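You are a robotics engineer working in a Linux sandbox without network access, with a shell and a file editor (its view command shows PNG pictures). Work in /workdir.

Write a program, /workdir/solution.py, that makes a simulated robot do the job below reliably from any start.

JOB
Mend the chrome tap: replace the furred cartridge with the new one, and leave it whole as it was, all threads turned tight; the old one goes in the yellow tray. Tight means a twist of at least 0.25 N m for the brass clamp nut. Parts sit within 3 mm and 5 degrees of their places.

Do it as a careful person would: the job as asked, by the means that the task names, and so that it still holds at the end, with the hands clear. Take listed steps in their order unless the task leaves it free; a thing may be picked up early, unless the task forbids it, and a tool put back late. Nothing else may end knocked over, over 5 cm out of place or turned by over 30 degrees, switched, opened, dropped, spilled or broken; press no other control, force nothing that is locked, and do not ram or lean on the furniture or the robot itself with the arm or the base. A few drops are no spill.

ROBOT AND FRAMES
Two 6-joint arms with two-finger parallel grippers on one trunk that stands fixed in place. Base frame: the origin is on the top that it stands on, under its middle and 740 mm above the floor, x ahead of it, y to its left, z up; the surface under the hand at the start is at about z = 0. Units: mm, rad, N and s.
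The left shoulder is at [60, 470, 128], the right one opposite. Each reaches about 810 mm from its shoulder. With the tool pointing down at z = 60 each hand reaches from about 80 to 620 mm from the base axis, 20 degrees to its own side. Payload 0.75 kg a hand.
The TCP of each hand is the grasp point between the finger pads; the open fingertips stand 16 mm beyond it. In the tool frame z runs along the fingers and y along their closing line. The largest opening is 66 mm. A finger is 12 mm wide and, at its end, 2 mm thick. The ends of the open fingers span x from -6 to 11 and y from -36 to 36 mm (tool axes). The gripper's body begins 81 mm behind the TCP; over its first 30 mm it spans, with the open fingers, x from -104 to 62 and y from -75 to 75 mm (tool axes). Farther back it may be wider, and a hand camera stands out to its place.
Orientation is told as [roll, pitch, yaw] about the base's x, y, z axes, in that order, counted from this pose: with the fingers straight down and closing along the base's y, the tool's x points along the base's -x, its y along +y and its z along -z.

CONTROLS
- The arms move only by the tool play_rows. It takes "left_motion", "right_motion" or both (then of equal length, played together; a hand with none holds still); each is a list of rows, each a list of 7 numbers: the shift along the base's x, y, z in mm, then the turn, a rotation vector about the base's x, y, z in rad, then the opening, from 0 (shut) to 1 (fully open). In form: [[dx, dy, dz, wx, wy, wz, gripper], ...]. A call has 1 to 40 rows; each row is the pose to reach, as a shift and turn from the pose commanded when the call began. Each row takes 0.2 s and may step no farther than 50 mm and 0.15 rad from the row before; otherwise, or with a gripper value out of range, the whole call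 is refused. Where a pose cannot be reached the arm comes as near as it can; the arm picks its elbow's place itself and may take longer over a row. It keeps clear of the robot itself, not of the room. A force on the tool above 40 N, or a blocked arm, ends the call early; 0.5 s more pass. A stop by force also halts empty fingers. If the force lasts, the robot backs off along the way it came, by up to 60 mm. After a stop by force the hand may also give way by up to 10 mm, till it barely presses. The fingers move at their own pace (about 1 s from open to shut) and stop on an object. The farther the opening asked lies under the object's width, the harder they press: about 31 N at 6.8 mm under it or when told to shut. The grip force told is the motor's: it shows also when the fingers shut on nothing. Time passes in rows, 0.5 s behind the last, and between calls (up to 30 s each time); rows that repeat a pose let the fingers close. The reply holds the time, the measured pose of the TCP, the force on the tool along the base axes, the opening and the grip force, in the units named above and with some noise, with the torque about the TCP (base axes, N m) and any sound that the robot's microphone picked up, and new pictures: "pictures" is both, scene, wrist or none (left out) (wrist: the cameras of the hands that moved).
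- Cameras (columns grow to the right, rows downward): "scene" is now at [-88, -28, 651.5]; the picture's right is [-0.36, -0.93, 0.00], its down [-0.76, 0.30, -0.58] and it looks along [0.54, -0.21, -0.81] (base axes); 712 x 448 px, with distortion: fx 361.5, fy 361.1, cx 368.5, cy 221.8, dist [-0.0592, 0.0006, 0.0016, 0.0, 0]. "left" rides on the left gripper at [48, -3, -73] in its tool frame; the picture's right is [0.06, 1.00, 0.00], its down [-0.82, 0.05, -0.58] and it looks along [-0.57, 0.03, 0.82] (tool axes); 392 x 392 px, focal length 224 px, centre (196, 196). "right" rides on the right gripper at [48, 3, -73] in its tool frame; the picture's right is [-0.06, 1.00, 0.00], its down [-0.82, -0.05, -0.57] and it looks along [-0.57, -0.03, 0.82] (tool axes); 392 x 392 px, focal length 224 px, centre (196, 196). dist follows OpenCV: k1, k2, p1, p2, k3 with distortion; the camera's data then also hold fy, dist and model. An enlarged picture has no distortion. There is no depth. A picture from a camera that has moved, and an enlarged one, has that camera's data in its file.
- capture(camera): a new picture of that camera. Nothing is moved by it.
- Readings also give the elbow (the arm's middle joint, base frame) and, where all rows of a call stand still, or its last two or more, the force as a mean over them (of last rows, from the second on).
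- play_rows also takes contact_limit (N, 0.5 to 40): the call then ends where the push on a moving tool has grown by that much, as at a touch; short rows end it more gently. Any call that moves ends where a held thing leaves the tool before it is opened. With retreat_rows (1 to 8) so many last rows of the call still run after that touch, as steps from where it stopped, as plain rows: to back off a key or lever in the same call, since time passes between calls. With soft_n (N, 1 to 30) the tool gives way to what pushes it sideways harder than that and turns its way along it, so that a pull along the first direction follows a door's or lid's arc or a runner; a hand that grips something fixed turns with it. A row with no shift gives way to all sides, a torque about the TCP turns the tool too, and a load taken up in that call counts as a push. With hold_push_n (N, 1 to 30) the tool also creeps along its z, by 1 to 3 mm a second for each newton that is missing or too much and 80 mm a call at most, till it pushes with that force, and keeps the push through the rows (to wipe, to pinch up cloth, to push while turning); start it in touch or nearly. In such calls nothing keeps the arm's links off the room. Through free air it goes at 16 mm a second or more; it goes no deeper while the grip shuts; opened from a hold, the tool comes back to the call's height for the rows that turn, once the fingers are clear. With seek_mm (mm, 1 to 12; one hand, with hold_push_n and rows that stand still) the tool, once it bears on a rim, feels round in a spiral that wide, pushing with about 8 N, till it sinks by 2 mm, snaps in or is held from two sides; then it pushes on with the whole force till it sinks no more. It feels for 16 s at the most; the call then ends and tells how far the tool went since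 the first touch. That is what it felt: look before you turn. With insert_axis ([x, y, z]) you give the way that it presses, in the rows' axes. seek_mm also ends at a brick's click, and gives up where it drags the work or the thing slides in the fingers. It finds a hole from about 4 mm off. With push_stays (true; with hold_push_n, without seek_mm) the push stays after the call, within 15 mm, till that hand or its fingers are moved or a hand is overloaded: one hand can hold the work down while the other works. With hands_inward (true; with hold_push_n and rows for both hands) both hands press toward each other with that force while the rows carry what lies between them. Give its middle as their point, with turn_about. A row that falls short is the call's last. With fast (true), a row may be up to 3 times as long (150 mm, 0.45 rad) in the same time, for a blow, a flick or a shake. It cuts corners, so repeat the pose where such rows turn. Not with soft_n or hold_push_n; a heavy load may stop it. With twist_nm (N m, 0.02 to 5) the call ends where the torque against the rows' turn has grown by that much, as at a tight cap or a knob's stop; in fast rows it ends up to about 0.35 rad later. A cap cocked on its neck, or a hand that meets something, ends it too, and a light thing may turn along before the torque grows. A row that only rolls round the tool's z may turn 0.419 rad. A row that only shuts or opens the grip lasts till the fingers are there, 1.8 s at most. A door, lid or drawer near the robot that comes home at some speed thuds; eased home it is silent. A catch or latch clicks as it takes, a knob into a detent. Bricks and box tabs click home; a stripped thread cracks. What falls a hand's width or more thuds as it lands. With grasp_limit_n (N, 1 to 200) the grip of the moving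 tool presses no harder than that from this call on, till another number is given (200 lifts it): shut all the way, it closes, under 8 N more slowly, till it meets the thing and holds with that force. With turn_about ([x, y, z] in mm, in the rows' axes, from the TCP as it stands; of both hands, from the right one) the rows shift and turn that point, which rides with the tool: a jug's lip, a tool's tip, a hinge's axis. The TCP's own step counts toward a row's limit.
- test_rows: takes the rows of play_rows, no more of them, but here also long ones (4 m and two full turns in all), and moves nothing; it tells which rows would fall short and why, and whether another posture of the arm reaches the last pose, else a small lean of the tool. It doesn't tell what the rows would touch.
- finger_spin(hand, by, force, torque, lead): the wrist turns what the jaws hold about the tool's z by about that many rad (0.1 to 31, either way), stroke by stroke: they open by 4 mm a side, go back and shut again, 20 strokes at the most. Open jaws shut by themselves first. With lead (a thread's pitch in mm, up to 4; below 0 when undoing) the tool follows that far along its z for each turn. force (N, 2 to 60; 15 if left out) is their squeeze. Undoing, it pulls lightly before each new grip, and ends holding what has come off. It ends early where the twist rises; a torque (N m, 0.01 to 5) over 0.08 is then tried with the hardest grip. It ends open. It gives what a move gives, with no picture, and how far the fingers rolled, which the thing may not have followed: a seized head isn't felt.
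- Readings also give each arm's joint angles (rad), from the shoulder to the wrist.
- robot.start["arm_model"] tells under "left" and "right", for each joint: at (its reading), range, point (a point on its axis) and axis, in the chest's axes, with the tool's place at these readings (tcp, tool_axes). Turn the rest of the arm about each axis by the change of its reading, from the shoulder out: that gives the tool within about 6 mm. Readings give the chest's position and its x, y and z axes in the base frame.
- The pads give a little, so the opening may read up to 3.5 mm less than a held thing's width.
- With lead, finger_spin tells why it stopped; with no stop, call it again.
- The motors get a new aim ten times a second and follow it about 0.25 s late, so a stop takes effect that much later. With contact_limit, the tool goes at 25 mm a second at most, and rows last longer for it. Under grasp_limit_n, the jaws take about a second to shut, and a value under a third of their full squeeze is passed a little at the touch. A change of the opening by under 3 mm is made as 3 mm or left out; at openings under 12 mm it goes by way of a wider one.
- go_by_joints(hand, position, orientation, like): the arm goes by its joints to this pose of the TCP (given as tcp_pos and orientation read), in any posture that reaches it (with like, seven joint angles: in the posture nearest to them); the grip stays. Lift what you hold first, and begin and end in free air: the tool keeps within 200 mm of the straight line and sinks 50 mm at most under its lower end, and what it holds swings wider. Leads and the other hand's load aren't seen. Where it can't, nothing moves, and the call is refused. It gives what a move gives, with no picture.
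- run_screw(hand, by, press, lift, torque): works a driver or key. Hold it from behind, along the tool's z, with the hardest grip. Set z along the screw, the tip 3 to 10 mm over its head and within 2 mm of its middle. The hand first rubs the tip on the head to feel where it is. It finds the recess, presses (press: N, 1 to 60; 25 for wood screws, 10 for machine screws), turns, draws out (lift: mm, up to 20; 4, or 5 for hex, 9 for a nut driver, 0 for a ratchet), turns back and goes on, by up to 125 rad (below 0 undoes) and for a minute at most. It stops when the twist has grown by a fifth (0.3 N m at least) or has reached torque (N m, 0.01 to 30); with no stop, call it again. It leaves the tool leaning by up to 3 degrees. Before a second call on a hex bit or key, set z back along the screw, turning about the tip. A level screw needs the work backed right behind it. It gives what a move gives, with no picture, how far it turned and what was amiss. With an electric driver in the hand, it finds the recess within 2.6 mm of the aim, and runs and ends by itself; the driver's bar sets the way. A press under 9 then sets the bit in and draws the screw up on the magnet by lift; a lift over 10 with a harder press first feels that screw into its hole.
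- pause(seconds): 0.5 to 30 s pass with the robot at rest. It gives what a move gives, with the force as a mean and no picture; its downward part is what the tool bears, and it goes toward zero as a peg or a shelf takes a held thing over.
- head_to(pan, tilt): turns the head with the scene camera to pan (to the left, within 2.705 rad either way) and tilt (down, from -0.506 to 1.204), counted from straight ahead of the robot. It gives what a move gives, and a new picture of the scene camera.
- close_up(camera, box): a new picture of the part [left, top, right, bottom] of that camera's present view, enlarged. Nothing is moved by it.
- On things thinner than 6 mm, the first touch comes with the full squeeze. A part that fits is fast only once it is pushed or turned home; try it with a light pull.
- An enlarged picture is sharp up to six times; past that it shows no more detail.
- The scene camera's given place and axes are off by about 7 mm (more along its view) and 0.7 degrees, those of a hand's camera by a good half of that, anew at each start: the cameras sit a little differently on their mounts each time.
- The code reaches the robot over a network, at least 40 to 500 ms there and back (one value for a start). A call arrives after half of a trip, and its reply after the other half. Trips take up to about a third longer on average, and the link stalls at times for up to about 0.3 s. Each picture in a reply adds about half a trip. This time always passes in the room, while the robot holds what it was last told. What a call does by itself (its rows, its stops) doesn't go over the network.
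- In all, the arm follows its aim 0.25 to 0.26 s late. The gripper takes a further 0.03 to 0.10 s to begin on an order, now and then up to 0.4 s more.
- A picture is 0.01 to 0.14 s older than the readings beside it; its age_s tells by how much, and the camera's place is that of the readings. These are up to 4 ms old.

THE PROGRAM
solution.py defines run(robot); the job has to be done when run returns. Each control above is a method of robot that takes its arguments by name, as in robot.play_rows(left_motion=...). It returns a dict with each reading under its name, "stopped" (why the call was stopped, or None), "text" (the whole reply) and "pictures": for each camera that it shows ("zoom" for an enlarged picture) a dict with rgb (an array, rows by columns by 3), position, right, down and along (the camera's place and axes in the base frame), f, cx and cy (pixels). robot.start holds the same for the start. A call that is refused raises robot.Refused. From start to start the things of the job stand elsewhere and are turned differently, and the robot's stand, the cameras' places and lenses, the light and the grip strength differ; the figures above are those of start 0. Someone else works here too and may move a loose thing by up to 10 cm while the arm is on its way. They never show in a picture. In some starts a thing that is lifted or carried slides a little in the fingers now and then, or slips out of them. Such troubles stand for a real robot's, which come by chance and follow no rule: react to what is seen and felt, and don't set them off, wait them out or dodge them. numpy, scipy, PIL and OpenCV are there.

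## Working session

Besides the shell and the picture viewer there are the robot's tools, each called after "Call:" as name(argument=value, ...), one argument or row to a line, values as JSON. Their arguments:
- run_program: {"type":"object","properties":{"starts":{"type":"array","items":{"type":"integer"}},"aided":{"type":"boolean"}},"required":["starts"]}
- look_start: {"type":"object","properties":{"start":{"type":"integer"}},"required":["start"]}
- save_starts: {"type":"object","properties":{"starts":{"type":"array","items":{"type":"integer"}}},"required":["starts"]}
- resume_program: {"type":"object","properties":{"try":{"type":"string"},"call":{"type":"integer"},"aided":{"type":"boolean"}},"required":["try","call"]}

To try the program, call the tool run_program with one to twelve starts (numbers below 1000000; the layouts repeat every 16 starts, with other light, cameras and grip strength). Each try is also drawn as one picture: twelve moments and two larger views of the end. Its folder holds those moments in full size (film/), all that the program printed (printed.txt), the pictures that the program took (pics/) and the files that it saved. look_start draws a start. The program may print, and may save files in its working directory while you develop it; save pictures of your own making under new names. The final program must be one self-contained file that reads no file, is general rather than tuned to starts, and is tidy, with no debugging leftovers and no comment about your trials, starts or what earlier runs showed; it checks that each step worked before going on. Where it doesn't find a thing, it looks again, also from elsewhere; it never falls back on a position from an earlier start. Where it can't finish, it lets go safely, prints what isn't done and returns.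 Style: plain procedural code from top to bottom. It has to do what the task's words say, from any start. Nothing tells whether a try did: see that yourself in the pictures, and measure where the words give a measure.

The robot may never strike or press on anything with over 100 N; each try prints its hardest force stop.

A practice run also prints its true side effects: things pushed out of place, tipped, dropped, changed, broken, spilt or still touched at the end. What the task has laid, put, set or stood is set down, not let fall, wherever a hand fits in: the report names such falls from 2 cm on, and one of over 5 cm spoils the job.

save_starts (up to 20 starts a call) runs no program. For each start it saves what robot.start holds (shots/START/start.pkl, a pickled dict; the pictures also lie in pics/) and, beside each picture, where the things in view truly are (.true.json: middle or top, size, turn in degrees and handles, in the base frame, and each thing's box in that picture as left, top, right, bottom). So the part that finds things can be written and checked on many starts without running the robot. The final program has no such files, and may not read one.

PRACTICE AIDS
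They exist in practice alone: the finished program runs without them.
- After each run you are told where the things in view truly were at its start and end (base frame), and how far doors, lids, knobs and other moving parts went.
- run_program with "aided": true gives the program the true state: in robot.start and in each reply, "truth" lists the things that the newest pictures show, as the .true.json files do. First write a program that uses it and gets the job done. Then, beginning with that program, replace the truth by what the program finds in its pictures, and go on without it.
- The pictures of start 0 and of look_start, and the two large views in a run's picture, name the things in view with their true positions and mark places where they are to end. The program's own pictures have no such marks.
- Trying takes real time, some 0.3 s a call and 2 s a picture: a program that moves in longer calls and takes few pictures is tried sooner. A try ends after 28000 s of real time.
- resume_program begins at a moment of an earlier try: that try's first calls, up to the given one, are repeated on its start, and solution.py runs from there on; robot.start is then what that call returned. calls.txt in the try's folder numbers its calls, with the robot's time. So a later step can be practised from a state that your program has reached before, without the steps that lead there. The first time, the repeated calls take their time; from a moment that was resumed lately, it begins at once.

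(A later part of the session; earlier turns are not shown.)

```bash
cd /workdir/dev; cat parts.py
```

```text
PADS = 4.
YAW = -35.
STEM_TOP = 158.
SLANT = dict(left=0., right=28.)
AWAY = dict(left=np.array([-30., 40., 30.]), right=np.array([-25., -40., 20.]))


def rest_pose(hand):
    return aimed([-130, 230, 220], -45) if hand == 'left' else aimed([-130, -330, 230], 30)


def upright(xy, z, turn=0.):
    return pose(rotation([0, 0, np.radians(turn)]), [xy[0], xy[1], z])


def at_height(T, z):
    return moved(T, [0, 0, z - T[2, 3]])


def heading(T):
    return np.degrees(np.arctan2(-T[0, 1], T[1, 1]))


def over(xy, z, yaw, tilt=0., pads=PADS):
    """Tool pose that has the middle of the pads over xy."""
    return aimed([xy[0], xy[1], z], yaw, tilt) @ pose(np.eye(3), [-pads, 0, 0])


def holding(name, P, yaw, tilt=0.):
    """The tool pose that grips the part standing at P."""
    return over(P[:2, 3], P[2, 3] + PARTS[name]['hold'], yaw, tilt, 0 if name == 'nut' else PADS)


def grip(job, hand, opening):
    if opening:
        job[hand]['load'] = None
    play(job, hand, [np.zeros(6)], opening)
    return job['now'][hand + '_gripper_width']


def settle(job, hand, goal, within=1.5):
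    for _ in range(4):
        miss = gap(goal, tool(job, hand))
        if np.linalg.norm(miss[:2]) < within and abs(miss[2]) < 1.7 * within and np.linalg.norm(miss[3:]) < .025:
            return
        go(job, hand, goal)


def approach(job, hand, goal, step=14.):
    """Go straight up or down to the goal in short legs, righting the course after each."""
    for _ in range(3 + int(abs(tool(job, hand)[2, 3] - goal[2, 3]) / step)):
        rest = tool(job, hand)[2, 3] - goal[2, 3]
        if abs(rest) < 4:
            return
        go(job, hand, moved(goal, [0, 0, rest * (1 - 1 / np.ceil(abs(rest) / step))]), 7)


def push_down(job, hand, force, rows=10, **options):
    q = joints(job, hand)
    down = chain(job[hand], q)[0][:3, :3] @ tool_at(job, hand, q)[:3, :3].T @ [0, 0, -1]
    return play(job, hand, [np.zeros(6)] * rows, hold_push_n=force, insert_axis=down.tolist(), **options)


def roll(job, angle, pitch=0., pace=.4, **options):
    """Turn the left hand's last joint alone, anticlockwise from above, following a thread of this pitch."""
    up = -job['left']['axis']
    n = int(np.ceil(abs(angle) / pace))
    return play(job, 'left', [np.r_[up * pitch / (2 * np.pi), up] * angle * (i + 1) / n for i in range(n)], **options)


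def wind_to(job, angle):
    """Roll the open left hand till its last joint reads angle; a wobble on the way shows where that joint's axis lies."""
    arm, whole = job['left'], angle - joints(job, 'left')[5]
    legs = int(np.ceil(abs(whole) / 3.2))
    for _ in range(legs):
        before = read_pose(job, 'left')[:3, 2]
        roll(job, whole / legs)
        wobble = read_pose(job, 'left')[:3, 2] - before
        if np.linalg.norm(wobble) > .025 and abs(whole) > 1.5:
            R = rotation(-arm['axis'] * whole / legs)
            axis = arm['axis'] + R @ np.linalg.pinv(R - np.eye(3), 1e-3) @ wobble
            arm['axis'] = axis / np.linalg.norm(axis)


def take_hold(job, hand, name, P):
    """Shut the fingers on the part that stands at P; true if they have it."""
    arm = job[hand]
    width = grip(job, hand, 0)
    T = tool(job, hand)
    arm['load'], arm['held'] = name, inv(T) @ upright(P[:2, 3], P[2, 3], heading(P if name == 'lever' else T))
    arm['held'][1, 3] = 0
    return abs(width - PARTS[name]['width']) < 3


def part_at(job, hand):
    return tool(job, hand) @ job[hand]['held']


def check_hold(job, hand):
    name = job[hand]['load']
    if 'left the tool' in job['now']['text'] or job['now'][hand + '_gripper_width'] < PARTS[name]['width'] - 6:
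        job['places'][name] = part_at(job, hand)
        raise Slipped('the %s slipped out of the fingers' % name)


def see_held(job, hand):
    """Measure how the part lies in the fingers."""
    check_hold(job, hand)
    arm = job[hand]
    pic, part = look(job, hand), PARTS[arm['load']]
    turn = np.degrees(np.arctan2(*arm['held'][1, :2]))
    guess, freedom = turned(part_at(job, hand), -turn), (.02, .1, .1 * ('dots' in part))
    fits = [fit_part(pic, part, guess, (10, 2, 10), freedom, [turn])]
    if fits[0][1] < .7:
        fits += [fit_part(pic, part, guess @ small([0, 0, 0, 0, lean, 0]), (12, 2, 14), freedom, [turn]) for lean in (-.15, .15, -.3, .3)]
    P, seen = max(fits, key=lambda fit: fit[1])
    if seen > .55:
        arm['held'] = inv(tool(job, hand)) @ P
    return pic


def carry(job, hand, P, pace=25., **options):
    go(job, hand, P @ inv(job[hand]['held']), pace, **options)
    check_hold(job, hand)


def line_up(job, hand, target):
    for _ in range(3):
        for _ in range(3):
            carry(job, hand, target, 7)
            if np.linalg.norm(gap(target, part_at(job, hand))[:2]) < .9:
                break
        see_held(job, hand)
        if np.linalg.norm(gap(target, part_at(job, hand))[:2]) < 1.2:
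            return


def push_home(job, hand, turn):
    """Lower the held part over the tap's axis till it is on its seat, or nearly."""
    name = job[hand]['load']
    part = PARTS[name]
    for feeling in (dict(), dict(), dict(seek_mm=3), dict(seek_mm=4), dict(seek_mm=5)):
        line_up(job, hand, upright(job['axis'], part['meets'] + 5, turn))
        push_down(job, hand, 8, 18, **feeling)
        see_held(job, hand)
        P = part_at(job, hand)
        if P[2, 3] < part['seat'] + part['slack'] and P[2, 2] > .99:
            return
        approach(job, hand, moved(tool(job, hand), [0, 0, part['meets'] + 7 - P[2, 3]]), 25)
    raise Trouble('the %s does not go down on to the tap' % name)


def let_go(job, hand):
    grip(job, hand, 1)
    approach(job, hand, at_height(tool(job, hand), 190), 25)


def come_over_tap(job):
    above = over(job['axis'], 190, YAW)
    go(job, 'left', moved(above, AWAY['left']), 30, 1.)
    go(job, 'left', above, 20, rest=1)


def leave_tap(job, hand):
    go(job, hand, moved(tool(job, hand), AWAY[hand]), 12)


def withdraw(job, hand):
    """Take the hand up and away to its place of rest."""
    here = tool(job, hand)
    if np.linalg.norm(gap(rest_pose(hand), here)[:3]) < 30:
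        return
    if here[2, 3] < 185:
        approach(job, hand, at_height(here, 190), 25 if np.hypot(*here[:2, 3]) < 90 else 200)
    if np.hypot(*here[:2, 3]) < 40:
        leave_tap(job, hand)
    go(job, hand, rest_pose(hand), 30)


def see_on_tap(job, name, reach=(4, 4, 0)):
    P, seen = fit_part(look(job, 'left'), PARTS[name], upright(job['axis'], PARTS[name]['seat']), reach, (0, 0, .1 * (name == 'lever')))
    return P if seen > .65 else None


def see_stem(job):
    """The pose of the cartridge in the tap, its y axis along the dark bar on its neck; None if it isn't made out."""
    wide = look(job, 'left')
    guess = upright(job['axis'], 146)
    middle = project(lens(wide), wide['T'], guess[:3, 3]) * 294 / 392 + VIEW[:2]
    pic = look(job, 'left', np.r_[middle - 65, middle + 65])
    P, seen = fit_part(pic, PARTS['stem'], guess, (4, 4, 3), (.01, .01, .05), range(0, 90, 6))
    eye = apply(inv(P), pic['T'][:3, 3])
    along_y, along_x = colours_at(pic, P, [(0, 6.3 * np.sign(eye[1]), 0), (6.3 * np.sign(eye[0]), 0, 0)]).sum(1)
    return turned(P, 90 * (along_x < along_y)) if seen > .65 else None


def see_on_mat(job, hand, name, xy, reach):
    pic, part = look(job, hand), PARTS[name]
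    P, seen = fit_part(pic, part, upright(xy, MAT_Z + part['height']), (reach, reach, 0))
    if name == 'lever':
        P, seen = fit_part(pic, part, P, (2, 2, 0), (0, 0, .1), range(0, 180, 10))
        dots = colours_at(pic, P, [(0, y, 0) for y in part['dots']])
        P = turned(P, 180 * (dots[0, 0] > dots[1, 0]))
    places, score = colour_match(pic, name)
    tinted = score[np.linalg.norm(places - P[:2, 3], axis=2) < 20].max(initial=0) > .1
    return P if seen > (.65 if tinted else .9) else None


def scene_view(job):
    """An enlarged picture of the mat from the scene camera, with the hands out of the way."""
    withdraw(job, 'left')
    withdraw(job, 'right')
    corners = [(x, y, z) for x in (-240, 140) for y in (-340, 340) for z in (0, 60)]
    pic = picture(job, 'scene', box_round(job['overview'], apply(inv(job['base'] @ told_pose(job['overview'])), corners), 1.59))
    pic['T'] = job['base'] @ told_pose(pic)
    return pic


def bearing(job, hand, xy):
    """The direction from the hand's shoulder to a place, in degrees."""
    x, y = np.array(xy) - apply(job['base'], job[hand]['points'][0])[:2]
    return np.degrees(np.arctan2(y, x))


def obstacles(job, name):
    """Points on the tops of the tap, its slab, the leaflet and the other parts that lie about."""
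    points = [circle(25, 165), line((0, 10, 106), (-170, 10, 106)), line((0, -10, 106), (-170, -10, 106))]
    points += [line((-75, y, 33), (75, y, 33), 20) for y in (-98, 98)] + [line((134 + .7 * z, -200, z), (134 + .7 * z, 200, z), 30) for z in (20, 70, 120)]
    points = [p[:, :3] for p in points]
    for other, P in job['places'].items():
        if other != name:
            points.append(apply(P, circle(PARTS[other]['radius'], 0)[:, :3]))
        if other == 'lever':
            points.append(apply(P, np.vstack([line((-28, y, 0), (-95, y, 0)) for y in (-7, 7)])[:, :3]))
    return np.vstack(points)


def clear_yaw(job, hand, name, P):
    """A yaw, as near the usual one as may be, at which the open hand gets down round the part at P."""
    usual = bearing(job, hand, P[:2, 3]) if hand == 'right' else YAW + heading(P) * (name == 'lever')
    points, levels, half = obstacles(job, name), [-81, -60, 15], min(33, PARTS[name]['width'] / 2 + 10)

    def merit(change):
        goal = holding(name, P, usual + change, SLANT[hand])
        x, y, z = apply(inv(goal), points).T
        room = np.max([z - 15, np.abs(y) - np.interp(z, levels, [75, half + 41, half + 2]),
                       x - np.interp(z, levels, [62, 40, 9]), np.interp(z, levels, [-104, -30, -1]) - x], 0)
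        return min(room.min(), 7) - abs(change) / 100 - joints_for(job, hand, goal)[1]
    return usual + max((0, -15, 15, 55, 70, 85) if name == 'lever' else range(-90, 91, 15), key=merit)


def inspect(job, hand, name, xy):
    """Look at a place on the mat from above; the part's pose if it is there."""
    above = holding(name, upright(xy, MAT_Z + PARTS[name]['height']), YAW if hand == 'left' else bearing(job, hand, xy), SLANT[hand])
    if joints_for(job, hand, at_height(above, 130))[1] > 5:
        return None
    here = tool(job, hand)
    if here[2, 3] < 110:
        go(job, hand, at_height(here, 130), 25)
    if here[2, 3] > 150 or abs(xy[1]) < 100:
        go(job, hand, at_height(above, 170 if abs(xy[1]) > 100 else 200), 30, 1.)
    go(job, hand, at_height(above, 125 if abs(xy[1]) > 70 else 190), 25, 1., rest=1)
    return see_on_mat(job, hand, name, xy, 30)


def find(job, hand, name):
    """The pose of a loose part: where it last was, or else where the scene camera or the hand's own shows its colour."""
    last = job['places'][name][:2, 3] if name in job['places'] else None
    P = None if last is None else inspect(job, hand, name, last)
    side = 1 if hand == 'left' else -1
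    for station in (None, (-20, 190 * side), (-130, 190 * side)):
        if P is not None:
            break
        if station is None:
            pic = scene_view(job)
        else:
            withdraw(job, hand)
            go(job, hand, over(station, 215, -45 * side), 30, rest=1)
            pic = look(job, hand, None)
        for xy in colour_spots(pic, name):
            if P is None and all(np.linalg.norm(Q[:2, 3] - xy) > 25 for other, Q in job['places'].items() if other != name):
                P = inspect(job, hand, name, xy)
    if P is None:
        raise Trouble('the %s was not found' % name)
    job['places'][name] = P
    return P


def fetch(job, hand, name):
    """Find a loose part and lift it."""
    for _ in range(5):
        P = find(job, hand, name)
        yaw = clear_yaw(job, hand, name, P)
        if abs(yaw - heading(tool(job, hand))) > 20:
            go(job, hand, at_height(holding(name, P, yaw, SLANT[hand]), tool(job, hand)[2, 3]))
        go(job, hand, moved(holding(name, P, yaw, SLANT[hand]), [0, 0, 40]), 15, 1., rest=1)
        P = see_on_mat(job, hand, name, P[:2, 3], 10)
        if P is None:
            continue
        if name in ('ring', 'nut'):
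            grip(job, hand, (PARTS[name]['width'] + 20) / 66)
        approach(job, hand, holding(name, P, yaw, SLANT[hand]))
        settle(job, hand, holding(name, P, yaw, SLANT[hand]), 1.3)
        if take_hold(job, hand, name, P):
            del job['places'][name]
            go(job, hand, moved(tool(job, hand), [0, 0, 50]), 12, rest=1)
            see_held(job, hand)
            return
        grip(job, hand, (PARTS[name]['width'] + 18) / 67)
    raise Trouble('the fingers do not get hold of the ' + name)
```

```bash
cd /workdir/dev; cat steps.py devlog.py m1.py e15.py lab.py lg.py tr.py
```

```text
def regrip_nut(job, top, angle):
    """Open, wind the last joint to angle and take the nut again."""
    P = upright(job['axis'], top)
    grip(job, 'left', .85)
    settle(job, 'left', holding('nut', P, heading(tool(job, 'left'))), 2.5)
    wind_to(job, angle)
    settle(job, 'left', holding('nut', P, heading(tool(job, 'left'))))
    if not take_hold(job, 'left', 'nut', P):
        raise Trouble('the fingers do not get hold of the nut')


def unscrew(job):
    for stroke in range(8):
        regrip_nut(job, PARTS['nut']['seat'] + min(1.25 * stroke, 4.5), -2.6)
        roll(job, 5.2, 1.5)
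        if stroke >= 3:
            here = tool(job, 'left')
            approach(job, 'left', moved(here, [0, 0, 10]))
            see_held(job, 'left')
            if part_at(job, 'left')[2, 3] > 141:
                return
            go(job, 'left', here, 5)
    raise Trouble('the nut does not come off its thread')


def take_off(job, name, P, attempt):
    part, goal = PARTS[name], holding(name, P, YAW, 20 * (name == 'lever'))
    if name == 'lever':
        go(job, 'left', at_height(goal, 190), 15)
    approach(job, 'left', goal)
    if name == 'nut':
        unscrew(job)
    else:
        settle(job, 'left', goal)
        if not take_hold(job, 'left', name, P):
            raise Slipped('the fingers missed the ' + name)
    if name == 'lever':
        play(job, 'left', [np.array([0, 0, 45 + 10 * attempt, 0, 0, 0])], fast=attempt > 0)
        see_held(job, 'left')
        if part_at(job, 'left')[2, 3] < part['seat'] + 10:
            raise Slipped('the lever stayed on its stem')
    for _ in range(3):
        above = at_height(part_at(job, 'left'), STEM_TOP + part['height'] + 12)
        above[:2, 3] = job['axis']
        approach(job, 'left', above @ inv(job['left']['held']))
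        see_held(job, 'left')
        if part_at(job, 'left')[2, 3] > above[2, 3] - 6:
            return leave_tap(job, 'left')
    raise Slipped('the %s does not lift off' % name)


def set_down(job, name):
    part = PARTS[name]
    turn = 0 if name == 'lever' else YAW
    if name == 'nut':
        roll(job, np.radians((YAW - heading(tool(job, 'left'))) % 360 - 360))
    P = upright(part['place'], MAT_Z + part['height'], turn)
    carry(job, 'left', upright([-30, 110], 165 + part['height'], turn), 30)
    carry(job, 'left', moved(P, [0, 0, 70]), 30)
    carry(job, 'left', moved(P, [0, 0, 18]), 15, rest=1)
    see_held(job, 'left')
    push_down(job, 'left', 6)
    job['places'][name] = at_height(part_at(job, 'left'), P[2, 3])
    grip(job, 'left', 1)
    go(job, 'left', moved(tool(job, 'left'), [0, 0, 80]), 20)
    go(job, 'left', over([-30, 110], 200, YAW), 30)


def strip(job, name):
    """Take a part off the tap and lay it on the mat."""
    for attempt in range(5):
        come_over_tap(job)
        P = see_on_tap(job, name, (4, 4, 8 * bool(attempt)))
        if P is None and attempt:
            return leave_tap(job, 'left')
        if P is None:
            raise Trouble('the %s is not to be seen on the tap' % name)
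        if name in ('shroud', 'nut') and not attempt:
            job['axis'] = P[:2, 3]
        try:
            take_off(job, name, P, attempt)
            return set_down(job, name)
        except Slipped:
            grip(job, 'left', 1)
            withdraw(job, 'left')
    raise Trouble('the %s does not come off' % name)


def put_on(job, name):
    part = PARTS[name]
    turn = 0 if name == 'lever' else YAW
    clear = upright(job['axis'], STEM_TOP + part['height'] + 13, turn)
    carry(job, 'left', upright([-30, 110], 165 + part['height'], turn), 30)
    carry(job, 'left', moved(clear, AWAY['left']), 30)
    carry(job, 'left', clear, 12, rest=1)
    see_held(job, 'left')
    if clear[2, 3] > part['meets'] + 25:
        carry(job, 'left', at_height(clear, (clear[2, 3] + part['meets'] + 5) / 2), 7)
    push_home(job, 'left', turn)


def tighten(job):
    """Run the nut down its thread, then turn it on slowly till it resists with well over the twist asked for."""
    rolled = 0.
    for stroke in range(10):
        regrip_nut(job, max(133, 137.5 - rolled / 4.19), 2.6)
        if not stroke:
            push_down(job, 'left', 4, 3)
        start, fast = joints(job, 'left')[5], rolled < 11
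        reply = roll(job, -5.2 if fast else -3.9, 1.5, .4 if fast else .1, twist_nm=.25)
        rolled += start - joints(job, 'left')[5]
        if reply['stopped'] and rolled > 11:
            break
    else:
        raise Trouble('the nut does not run down its thread')
    for attempt in range(5):
        regrip_nut(job, 133, .5 + .13 * attempt)
        if 'torque' in (roll(job, -.5, pace=.025, twist_nm=.35)['stopped'] or ''):
            return
    raise Trouble('the nut does not come tight')


def press_home(job, name):
    """Press the shroud or the lever down with the fingertips till it snaps in."""
    above = over(job['axis'], PARTS[name]['seat'] + 26, YAW)
    for attempt in range(4):
        if 'snap' in job['heard']:
            return
        grip(job, 'left', .45)
        approach(job, 'left', above)
        settle(job, 'left', above, 2)
        push_down(job, 'left', 30 if attempt else 24, 12)
        if attempt > 1 and 'snap' not in job['heard']:
            play(job, 'left', ramp(np.array([0, 0, -24., 0, 0, 0]), 3))
        approach(job, 'left', over(job['axis'], 193, YAW), 25)
    if 'snap' not in job['heard']:
        raise Trouble('the %s does not snap in' % name)


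def refit(job, name):
    """Put a part back on the tap and make it fast."""
    for attempt in range(5):
        job['heard'] = ''
        try:
            fetch(job, 'left', name)
            put_on(job, name)
            if name == 'nut':
                tighten(job)
            let_go(job, 'left')
            go(job, 'left', over(job['axis'], 190, YAW), 15, rest=1)
        except Slipped:
            grip(job, 'left', 1)
            withdraw(job, 'left')
            continue
        P = see_on_tap(job, name, (2, 2, 8))
        if P is None or P[2, 3] > PARTS[name]['seat'] + PARTS[name]['slack']:
            raise Trouble('the %s does not sit on the tap' % name)
        if name in ('shroud', 'lever'):
            press_home(job, name)
        return leave_tap(job, 'left')
    raise Trouble('the %s keeps slipping out of the fingers' % name)


def find_tray(job):
    pic = scene_view(job)
    fits = [fit_part(pic, PARTS['tray'], upright(xy, 39), (35, 35, 0), (0, 0, .05), range(-90, 90, 6)) for xy in colour_spots(pic, 'tray')[:2]]
    if not fits:
        raise Trouble('the yellow tray was not found')
    return max(fits, key=lambda fit: fit[1])[0]


def true_up(job, pic, name):
    """Correct the right arm's place by where its picture shows a part of the tap."""
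    known = upright(job['axis'], PARTS[name]['seat'])
    P, seen = fit_part(pic, PARTS[name], known, (5, 5, 5), (0, 0, .03 * (name == 'stem')))
    if seen > .45:
        job['right']['trim'] = moved(job['right']['trim'], known[:3, 3] - P[:3, 3])
    return seen > .45


def take_old(job):
    yaw = bearing(job, 'right', job['axis'])
    P = upright(job['axis'], PARTS['cartridge']['seat'])
    above = over(job['axis'], 190, yaw, 35)
    go(job, 'right', moved(above, 2 * AWAY['right']), 30, 1.)
    go(job, 'right', above, 20, rest=1)
    if not true_up(job, look(job, 'right'), 'stem'):
        raise Trouble('the old cartridge is not to be seen in the tap')
    approach(job, 'right', holding('cartridge', P, yaw, 35))
    settle(job, 'right', holding('cartridge', P, yaw, 35))
    if not take_hold(job, 'right', 'cartridge', P):
        raise Slipped('the fingers missed the old cartridge')
    approach(job, 'right', moved(tool(job, 'right'), [0, 0, 52]))
    see_held(job, 'right')
    leave_tap(job, 'right')


def lying_in(tray):
    return upright(tray[:2, 3], 50.5, 110 + heading(tray)) @ small([16, 0, 0, 0, np.radians(65), 0])


def lay_in_tray(job, tray):
    for attempt in range(3):
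        carry(job, 'right', upright([-100, -150], 190, 70), 30)
        carry(job, 'right', moved(lying_in(tray), [0, 0, 75]), 30, rest=1)
        see_held(job, 'right')
        tray, seen = fit_part(look(job, 'right', None), PARTS['tray'], tray, (20, 20, 0), (0, 0, .05))
        if seen > .33:
            break
        tray = find_tray(job)
    else:
        raise Trouble('the yellow tray is not where it seemed to be')
    carry(job, 'right', moved(lying_in(tray), [0, 0, 25]), 12)
    carry(job, 'right', moved(lying_in(tray), [0, 0, 10]), 8)
    push_down(job, 'right', 4, 8)
    grip(job, 'right', .55)
    go(job, 'right', moved(tool(job, 'right'), [0, 0, 90]), 15, rest=1)


def put_in(job):
    yaw = bearing(job, 'right', job['axis'])
    clear = upright(job['axis'], PARTS['cartridge']['meets'] + 15, yaw)
    carry(job, 'right', moved(clear, 2 * AWAY['right']), 30)
    carry(job, 'right', clear, 15, rest=1)
    true_up(job, see_held(job, 'right'), 'socket')
    push_home(job, 'right', yaw)
    let_go(job, 'right')
    withdraw(job, 'right')


def turn_home(job):
    """Turn the new cartridge till its tongue drops into the slot."""
    come_over_tap(job)
    for attempt in range(7):
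        P = see_stem(job)
        if P is None:
            go(job, 'left', over(job['axis'], 188, YAW + 12 * (-1) ** attempt), 15, rest=1)
            continue
        off = (heading(P) + 90) % 180 - 90
        if P[2, 3] < 146 and abs(off) < 3 + attempt / 2:
            return leave_tap(job, 'left')
        goal = over(job['axis'], P[2, 3] - 3, YAW, pads=0)
        approach(job, 'left', goal)
        settle(job, 'left', goal, 1.2)
        grip(job, 'left', 0)
        roll(job, np.radians(-off), pace=.2)
        push_down(job, 'left', 5, 6)
        let_go(job, 'left')
        go(job, 'left', over(job['axis'], 188, YAW), 15, rest=1)
    raise Trouble('the new cartridge does not drop into its slot')
import json, pickle, base64, zlib, traceback
np.set_printoptions(precision=3,suppress=True,linewidth=200)
JOB={}
class Logger:
    def __init__(s,robot,n=0):
        s.robot=robot;s.start=robot.start;s.Refused=robot.Refused;s.n=n-1;s.job=None;s.truth={};s.note('start',{},robot.start)
    def note(s,name,kw,r):
        s.n+=1
        d={k:v for k,v in r.items() if k!='pictures'}
        for c,p in r.get('pictures',{}).items():
            cv2.imwrite('p%03d_%s.png'%(s.n,c),p['rgb'][:,:,::-1]); d.setdefault('pics',{})[c]={k:v for k,v in p.items() if k!='rgb'}
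        tr=r.get('truth') or []
        if r.get('pictures'): s.truth={}
        for t in (tr['things'] if isinstance(tr,dict) else tr):
            if 'centre' in t: s.truth[t['name']]=t
        x={}
        j=s.job
        if j and 'left' in j and 'right' in j and 'base' in j:
            old=j['now']
            if 'left_tcp_pos' in r: j['now']=r
            for h in('left','right'): x[h]=tool(j,h);x[h+'_mount']=j[h]['mount']
            j['now']=old
        extra=[l[:110] for l in r.get('text','').split('\n') if l.startswith(('heard','stopped','left hand','right hand'))]
        if extra: say('!!',*extra)
        with open('log.jsonl','a') as f: f.write(json.dumps(dict(n=s.n,call=name,kw=kw,r=d,x=x),default=lambda o:np.array(o).tolist())+'\n')
        return r
    def __getattr__(s,name):
        return lambda **kw: s.note(name,kw,getattr(s.robot,name)(**kw))
def say(*a):
    with open('dev.txt','a') as f: print(JOB['robot'].n if JOB else 0,*a,file=f)
def show(job,t='',h='left'):
    r=job['now'];T=tool(job,h);e=np.degrees(Rot.from_matrix(T[:3,:3]@DOWN).as_euler('xyz'))
    say(t,'p',T[:3,3].round(1),'o',e.round(1),'F',r[h+'_contact_force'],'Tz',r[h+'_wrist_torque'][2],'w',r[h+'_gripper_width'],'q6 %.2f'%r[h+'_joint angles'][-1])
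def save_state(job):
    j={k:v for k,v in job.items() if k not in('robot','now')}
    for h in('left','right'): j[h]=dict(j[h],pic=None,views=[{k:v for k,v in w.items() if k!='pic'} for w in j[h]['views']])
    j['n']=job['robot'].n
    pickle.dump(j,open('state_%d.pkl'%job['robot'].n,'wb'))
def dev_job(robot):
    old=pickle.loads(zlib.decompress(base64.b64decode(STATE))) if STATE else {}
    robot=Logger(robot,old.pop("n",0));job=JOB;job.update(robot=robot,now=robot.start,axis=np.zeros(2),places={},heard='')
    job.update(old)
    robot.job=job
    return job
def truths(*names):
    return ' '.join('%s %s y%d t%d'%(k.split()[0][:3] if 'cartr' in k else '',[int(c) for c in t['centre']],t['yaw'],t['tilt']) for k,t in JOB['robot'].truth.items() if any(n in k for n in names))
def hook(name,before=None,after=None):
    if name not in globals(): return
    f=globals()[name]
    def g(*a,**k):
        if before: before(*a,**k)
        r=f(*a,**k)
        if after: after(r,*a,**k)
        return r
    globals()[name]=g
def _fit(r,pic,part,guess,reach,*a,**k):
    name=[k for k,v in PARTS.items() if v is part];name=name[0] if name else '?';P=r[0]
    say('  fit',name,tuple(reach),P[:3,3].round(1),'lean',np.degrees(P[:2,2]).round(1),'seen %.2f'%r[1],'| T',truths(dict(socket='body',stem='cartr').get(name,name)))
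hook('fit_part',after=_fit)
hook('see_held',after=lambda r,job,h:say('  held',job[h]['held'][:3,3].round(1),'yaw %.1f'%heading(part_at(job,h))))
hook('see_stem',after=lambda r,job:r is None or say('  stem yaw %.1f'%heading(r)))
hook('take_hold',after=lambda r,job,h,n,P:show(job,'grip '+n,h))
hook('push_down',after=lambda r,job,h,f,*a,**k:show(job,'push %s %s'%(f,k or ''),h))
hook('roll',after=lambda r,job,a,*b,**k:(job['now']['left_gripper_width']<50) and show(job,'roll %.2f'%a))
hook('calibrate',after=lambda r,job,h:len(job[h]['views'])>3 and say('calibration',h,round(r,2),len(job[h]['views'])))
hook('fit_outline',after=lambda r,views,*a,**k:len(views)==2 and say('fingers',r[0].round(3),round(r[1],2)))
for _n in 'strip set_down refit find put_on tighten press_home take_old lay_in_tray put_in turn_home'.split():
    hook(_n,before=lambda job,*a,_n=_n,**k:(say('==',_n,*[x for x in a if isinstance(x,str)]),save_state(job)))
hook('clear_yaw',after=lambda r,*a:say('  yaw %.0f'%r))
hook('colour_spots',after=lambda r,pic,n:say('  spots',n,[q.round().tolist() for q in r]))
def _cm(r,pic,name):
    JOB_last[:]=[r]
JOB_last=[]
hook('colour_match',after=_cm)
hook('see_on_mat',after=lambda r,*a:r is None or say('  tint %.2f'%JOB_last[0][1][np.linalg.norm(JOB_last[0][0]-r[:2,3],axis=2)<20].max()))
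def _go(r,job,h,goal,pace=25.,*a,**k):
    with open('go.txt','a') as f: print(job['robot'].n,h,pace,*goal[:3,3].round(1),*gap(tool(job,h),goal).round(3),file=f)
hook('go',after=_go)
def run(robot):
    job=dev_job(robot)
    try:
        get_ready(job)
        for name in ('lever','shroud','nut','ring'): strip(job,name)
        tray=find_tray(job)
        take_old(job);lay_in_tray(job,tray);fetch(job,'right','cartridge');put_in(job);turn_home(job)
        for name in ('ring','nut','shroud','lever'): refit(job,name)
        come_over_tap(job);see_on_tap(job,'lever',(2,2,8))
        withdraw(job,'left')
        print('done')
    except Exception as e:
        say(traceback.format_exc()[-600:]);print('FAILED',job['robot'].n,repr(e))
        picture(job,'scene')
def run(robot):
    job=dev_job(robot)
    P=upright([1,0],165)
    go(job,'left',over([1,0],190,YAW,20),15,rest=1)
    for rows in ([[0,0,20.],[0,0,40]],[[0,0,45.]],[[0,0,70.]]):
        approach(job,'left',holding('lever',P,YAW,20));settle(job,'left',holding('lever',P,YAW,20))
        take_hold(job,'left','lever',P)
        r=play(job,'left',[np.r_[x,0,0,0] for x in rows],0,pictures='scene',fast=rows[0][2]>50)
        show(job,'up');say('    ',r['left_grasp_force'],truths('lever','body'))
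        if 'pop' in job['heard']: break
        grip(job,'left',1)
    see_held(job,'left')
from an import *
import pickle,glob,os
for f in ('head','vis','edge','core','shapes','parts','steps'):
    if os.path.exists('/workdir/dev/%s.py'%f): exec(open('/workdir/dev/%s.py'%f).read())
def state(run):
    return pickle.load(open(sorted(glob.glob('/workdir/runs/%s/state_*.pkl'%run))[0],'rb'))
def shot(L,n,slab=None,hand='left'):
    d=[d for d in L if d['n']==n][0];p=rgb(list(d['r']['pics'].values())[0])
    p['tool']=np.array(d['x'][hand]);p['mount']=np.array(d['x'][hand+'_mount']);p['T']=p['tool']@p['mount'];p['width']=d['r'].get(hand+'_gripper_width')
    if slab:
        v=locate(slab,p,p['T'],False)
        if v and v['sigma']<.4: p['T']=v['T'];p['tool']=v['T']@inv(p['mount']);p['sigma']=v['sigma']
    return p
def overlay(p,pts,scale=2,col=(0,255,0),img=None):
    im=cv2.resize(p['rgb'][:,:,::-1],None,fx=scale,fy=scale,interpolation=cv2.INTER_CUBIC) if img is None else img
    for q in pts:
        if np.all(np.abs(q)<5000): cv2.circle(im,tuple(np.round(((q+.5)*scale-.5)*16).astype(int).tolist()),16,col,-1,cv2.LINE_AA,4)
    return im
def sheet(ims,cols,w=None,out='/workdir/pics/a.png'):
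    if w: ims=[cv2.resize(i,(w,int(i.shape[0]*w/i.shape[1])),interpolation=cv2.INTER_AREA) for i in ims]
    H=max(i.shape[0] for i in ims);W=max(i.shape[1] for i in ims);M=np.zeros((H*((len(ims)+cols-1)//cols),W*cols,3),np.uint8)
    for k,i in enumerate(ims): M[k//cols*H:k//cols*H+i.shape[0],k%cols*W:k%cols*W+i.shape[1]]=i
    cv2.imwrite(out,M)
import sys
from an import *
L=load(sys.argv[1]);a,b=int(sys.argv[2]),int(sys.argv[3]);h=sys.argv[4] if len(sys.argv)>4 else 'left'
for d in L:
    if a<=d['n']<=b:
        r=d['r'];kw=dict(d['kw']);m=kw.pop(h+'_motion',None)
        if h+'_tcp_pos' not in r or d['call']!='play_rows': print(d['n'],d['call']);continue
        T=np.array(d['x'][h]);e=np.degrees(Rot.from_matrix(T[:3,:3]@R0).as_euler('xyz'))
        print(d['n'],'cmd',None if m is None else (len(m),np.round(m[-1],2).tolist()),kw if m else '','->',T[:3,3].round(1),e.round(1),'F',r[h+'_contact_force'],'Tz',r[h+'_wrist_torque'][2],'w',r[h+'_gripper_width'],'q6',r[h+'_joint angles'][-1],(r['stopped'] or '')[:60])
import sys
from an import *
L=load(sys.argv[1]);a,b=int(sys.argv[2]),int(sys.argv[3])
for d in L:
    t=d['r'].get('truth')
    if a<=d['n']<=b and t and d['r'].get('pics'):
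        print(d['n'],[(x['name'][-9:],x['centre'],x['yaw'],x['tilt']) for x in t if 'centre' in x and any(k in x['name'] for k in sys.argv[4:])])
```

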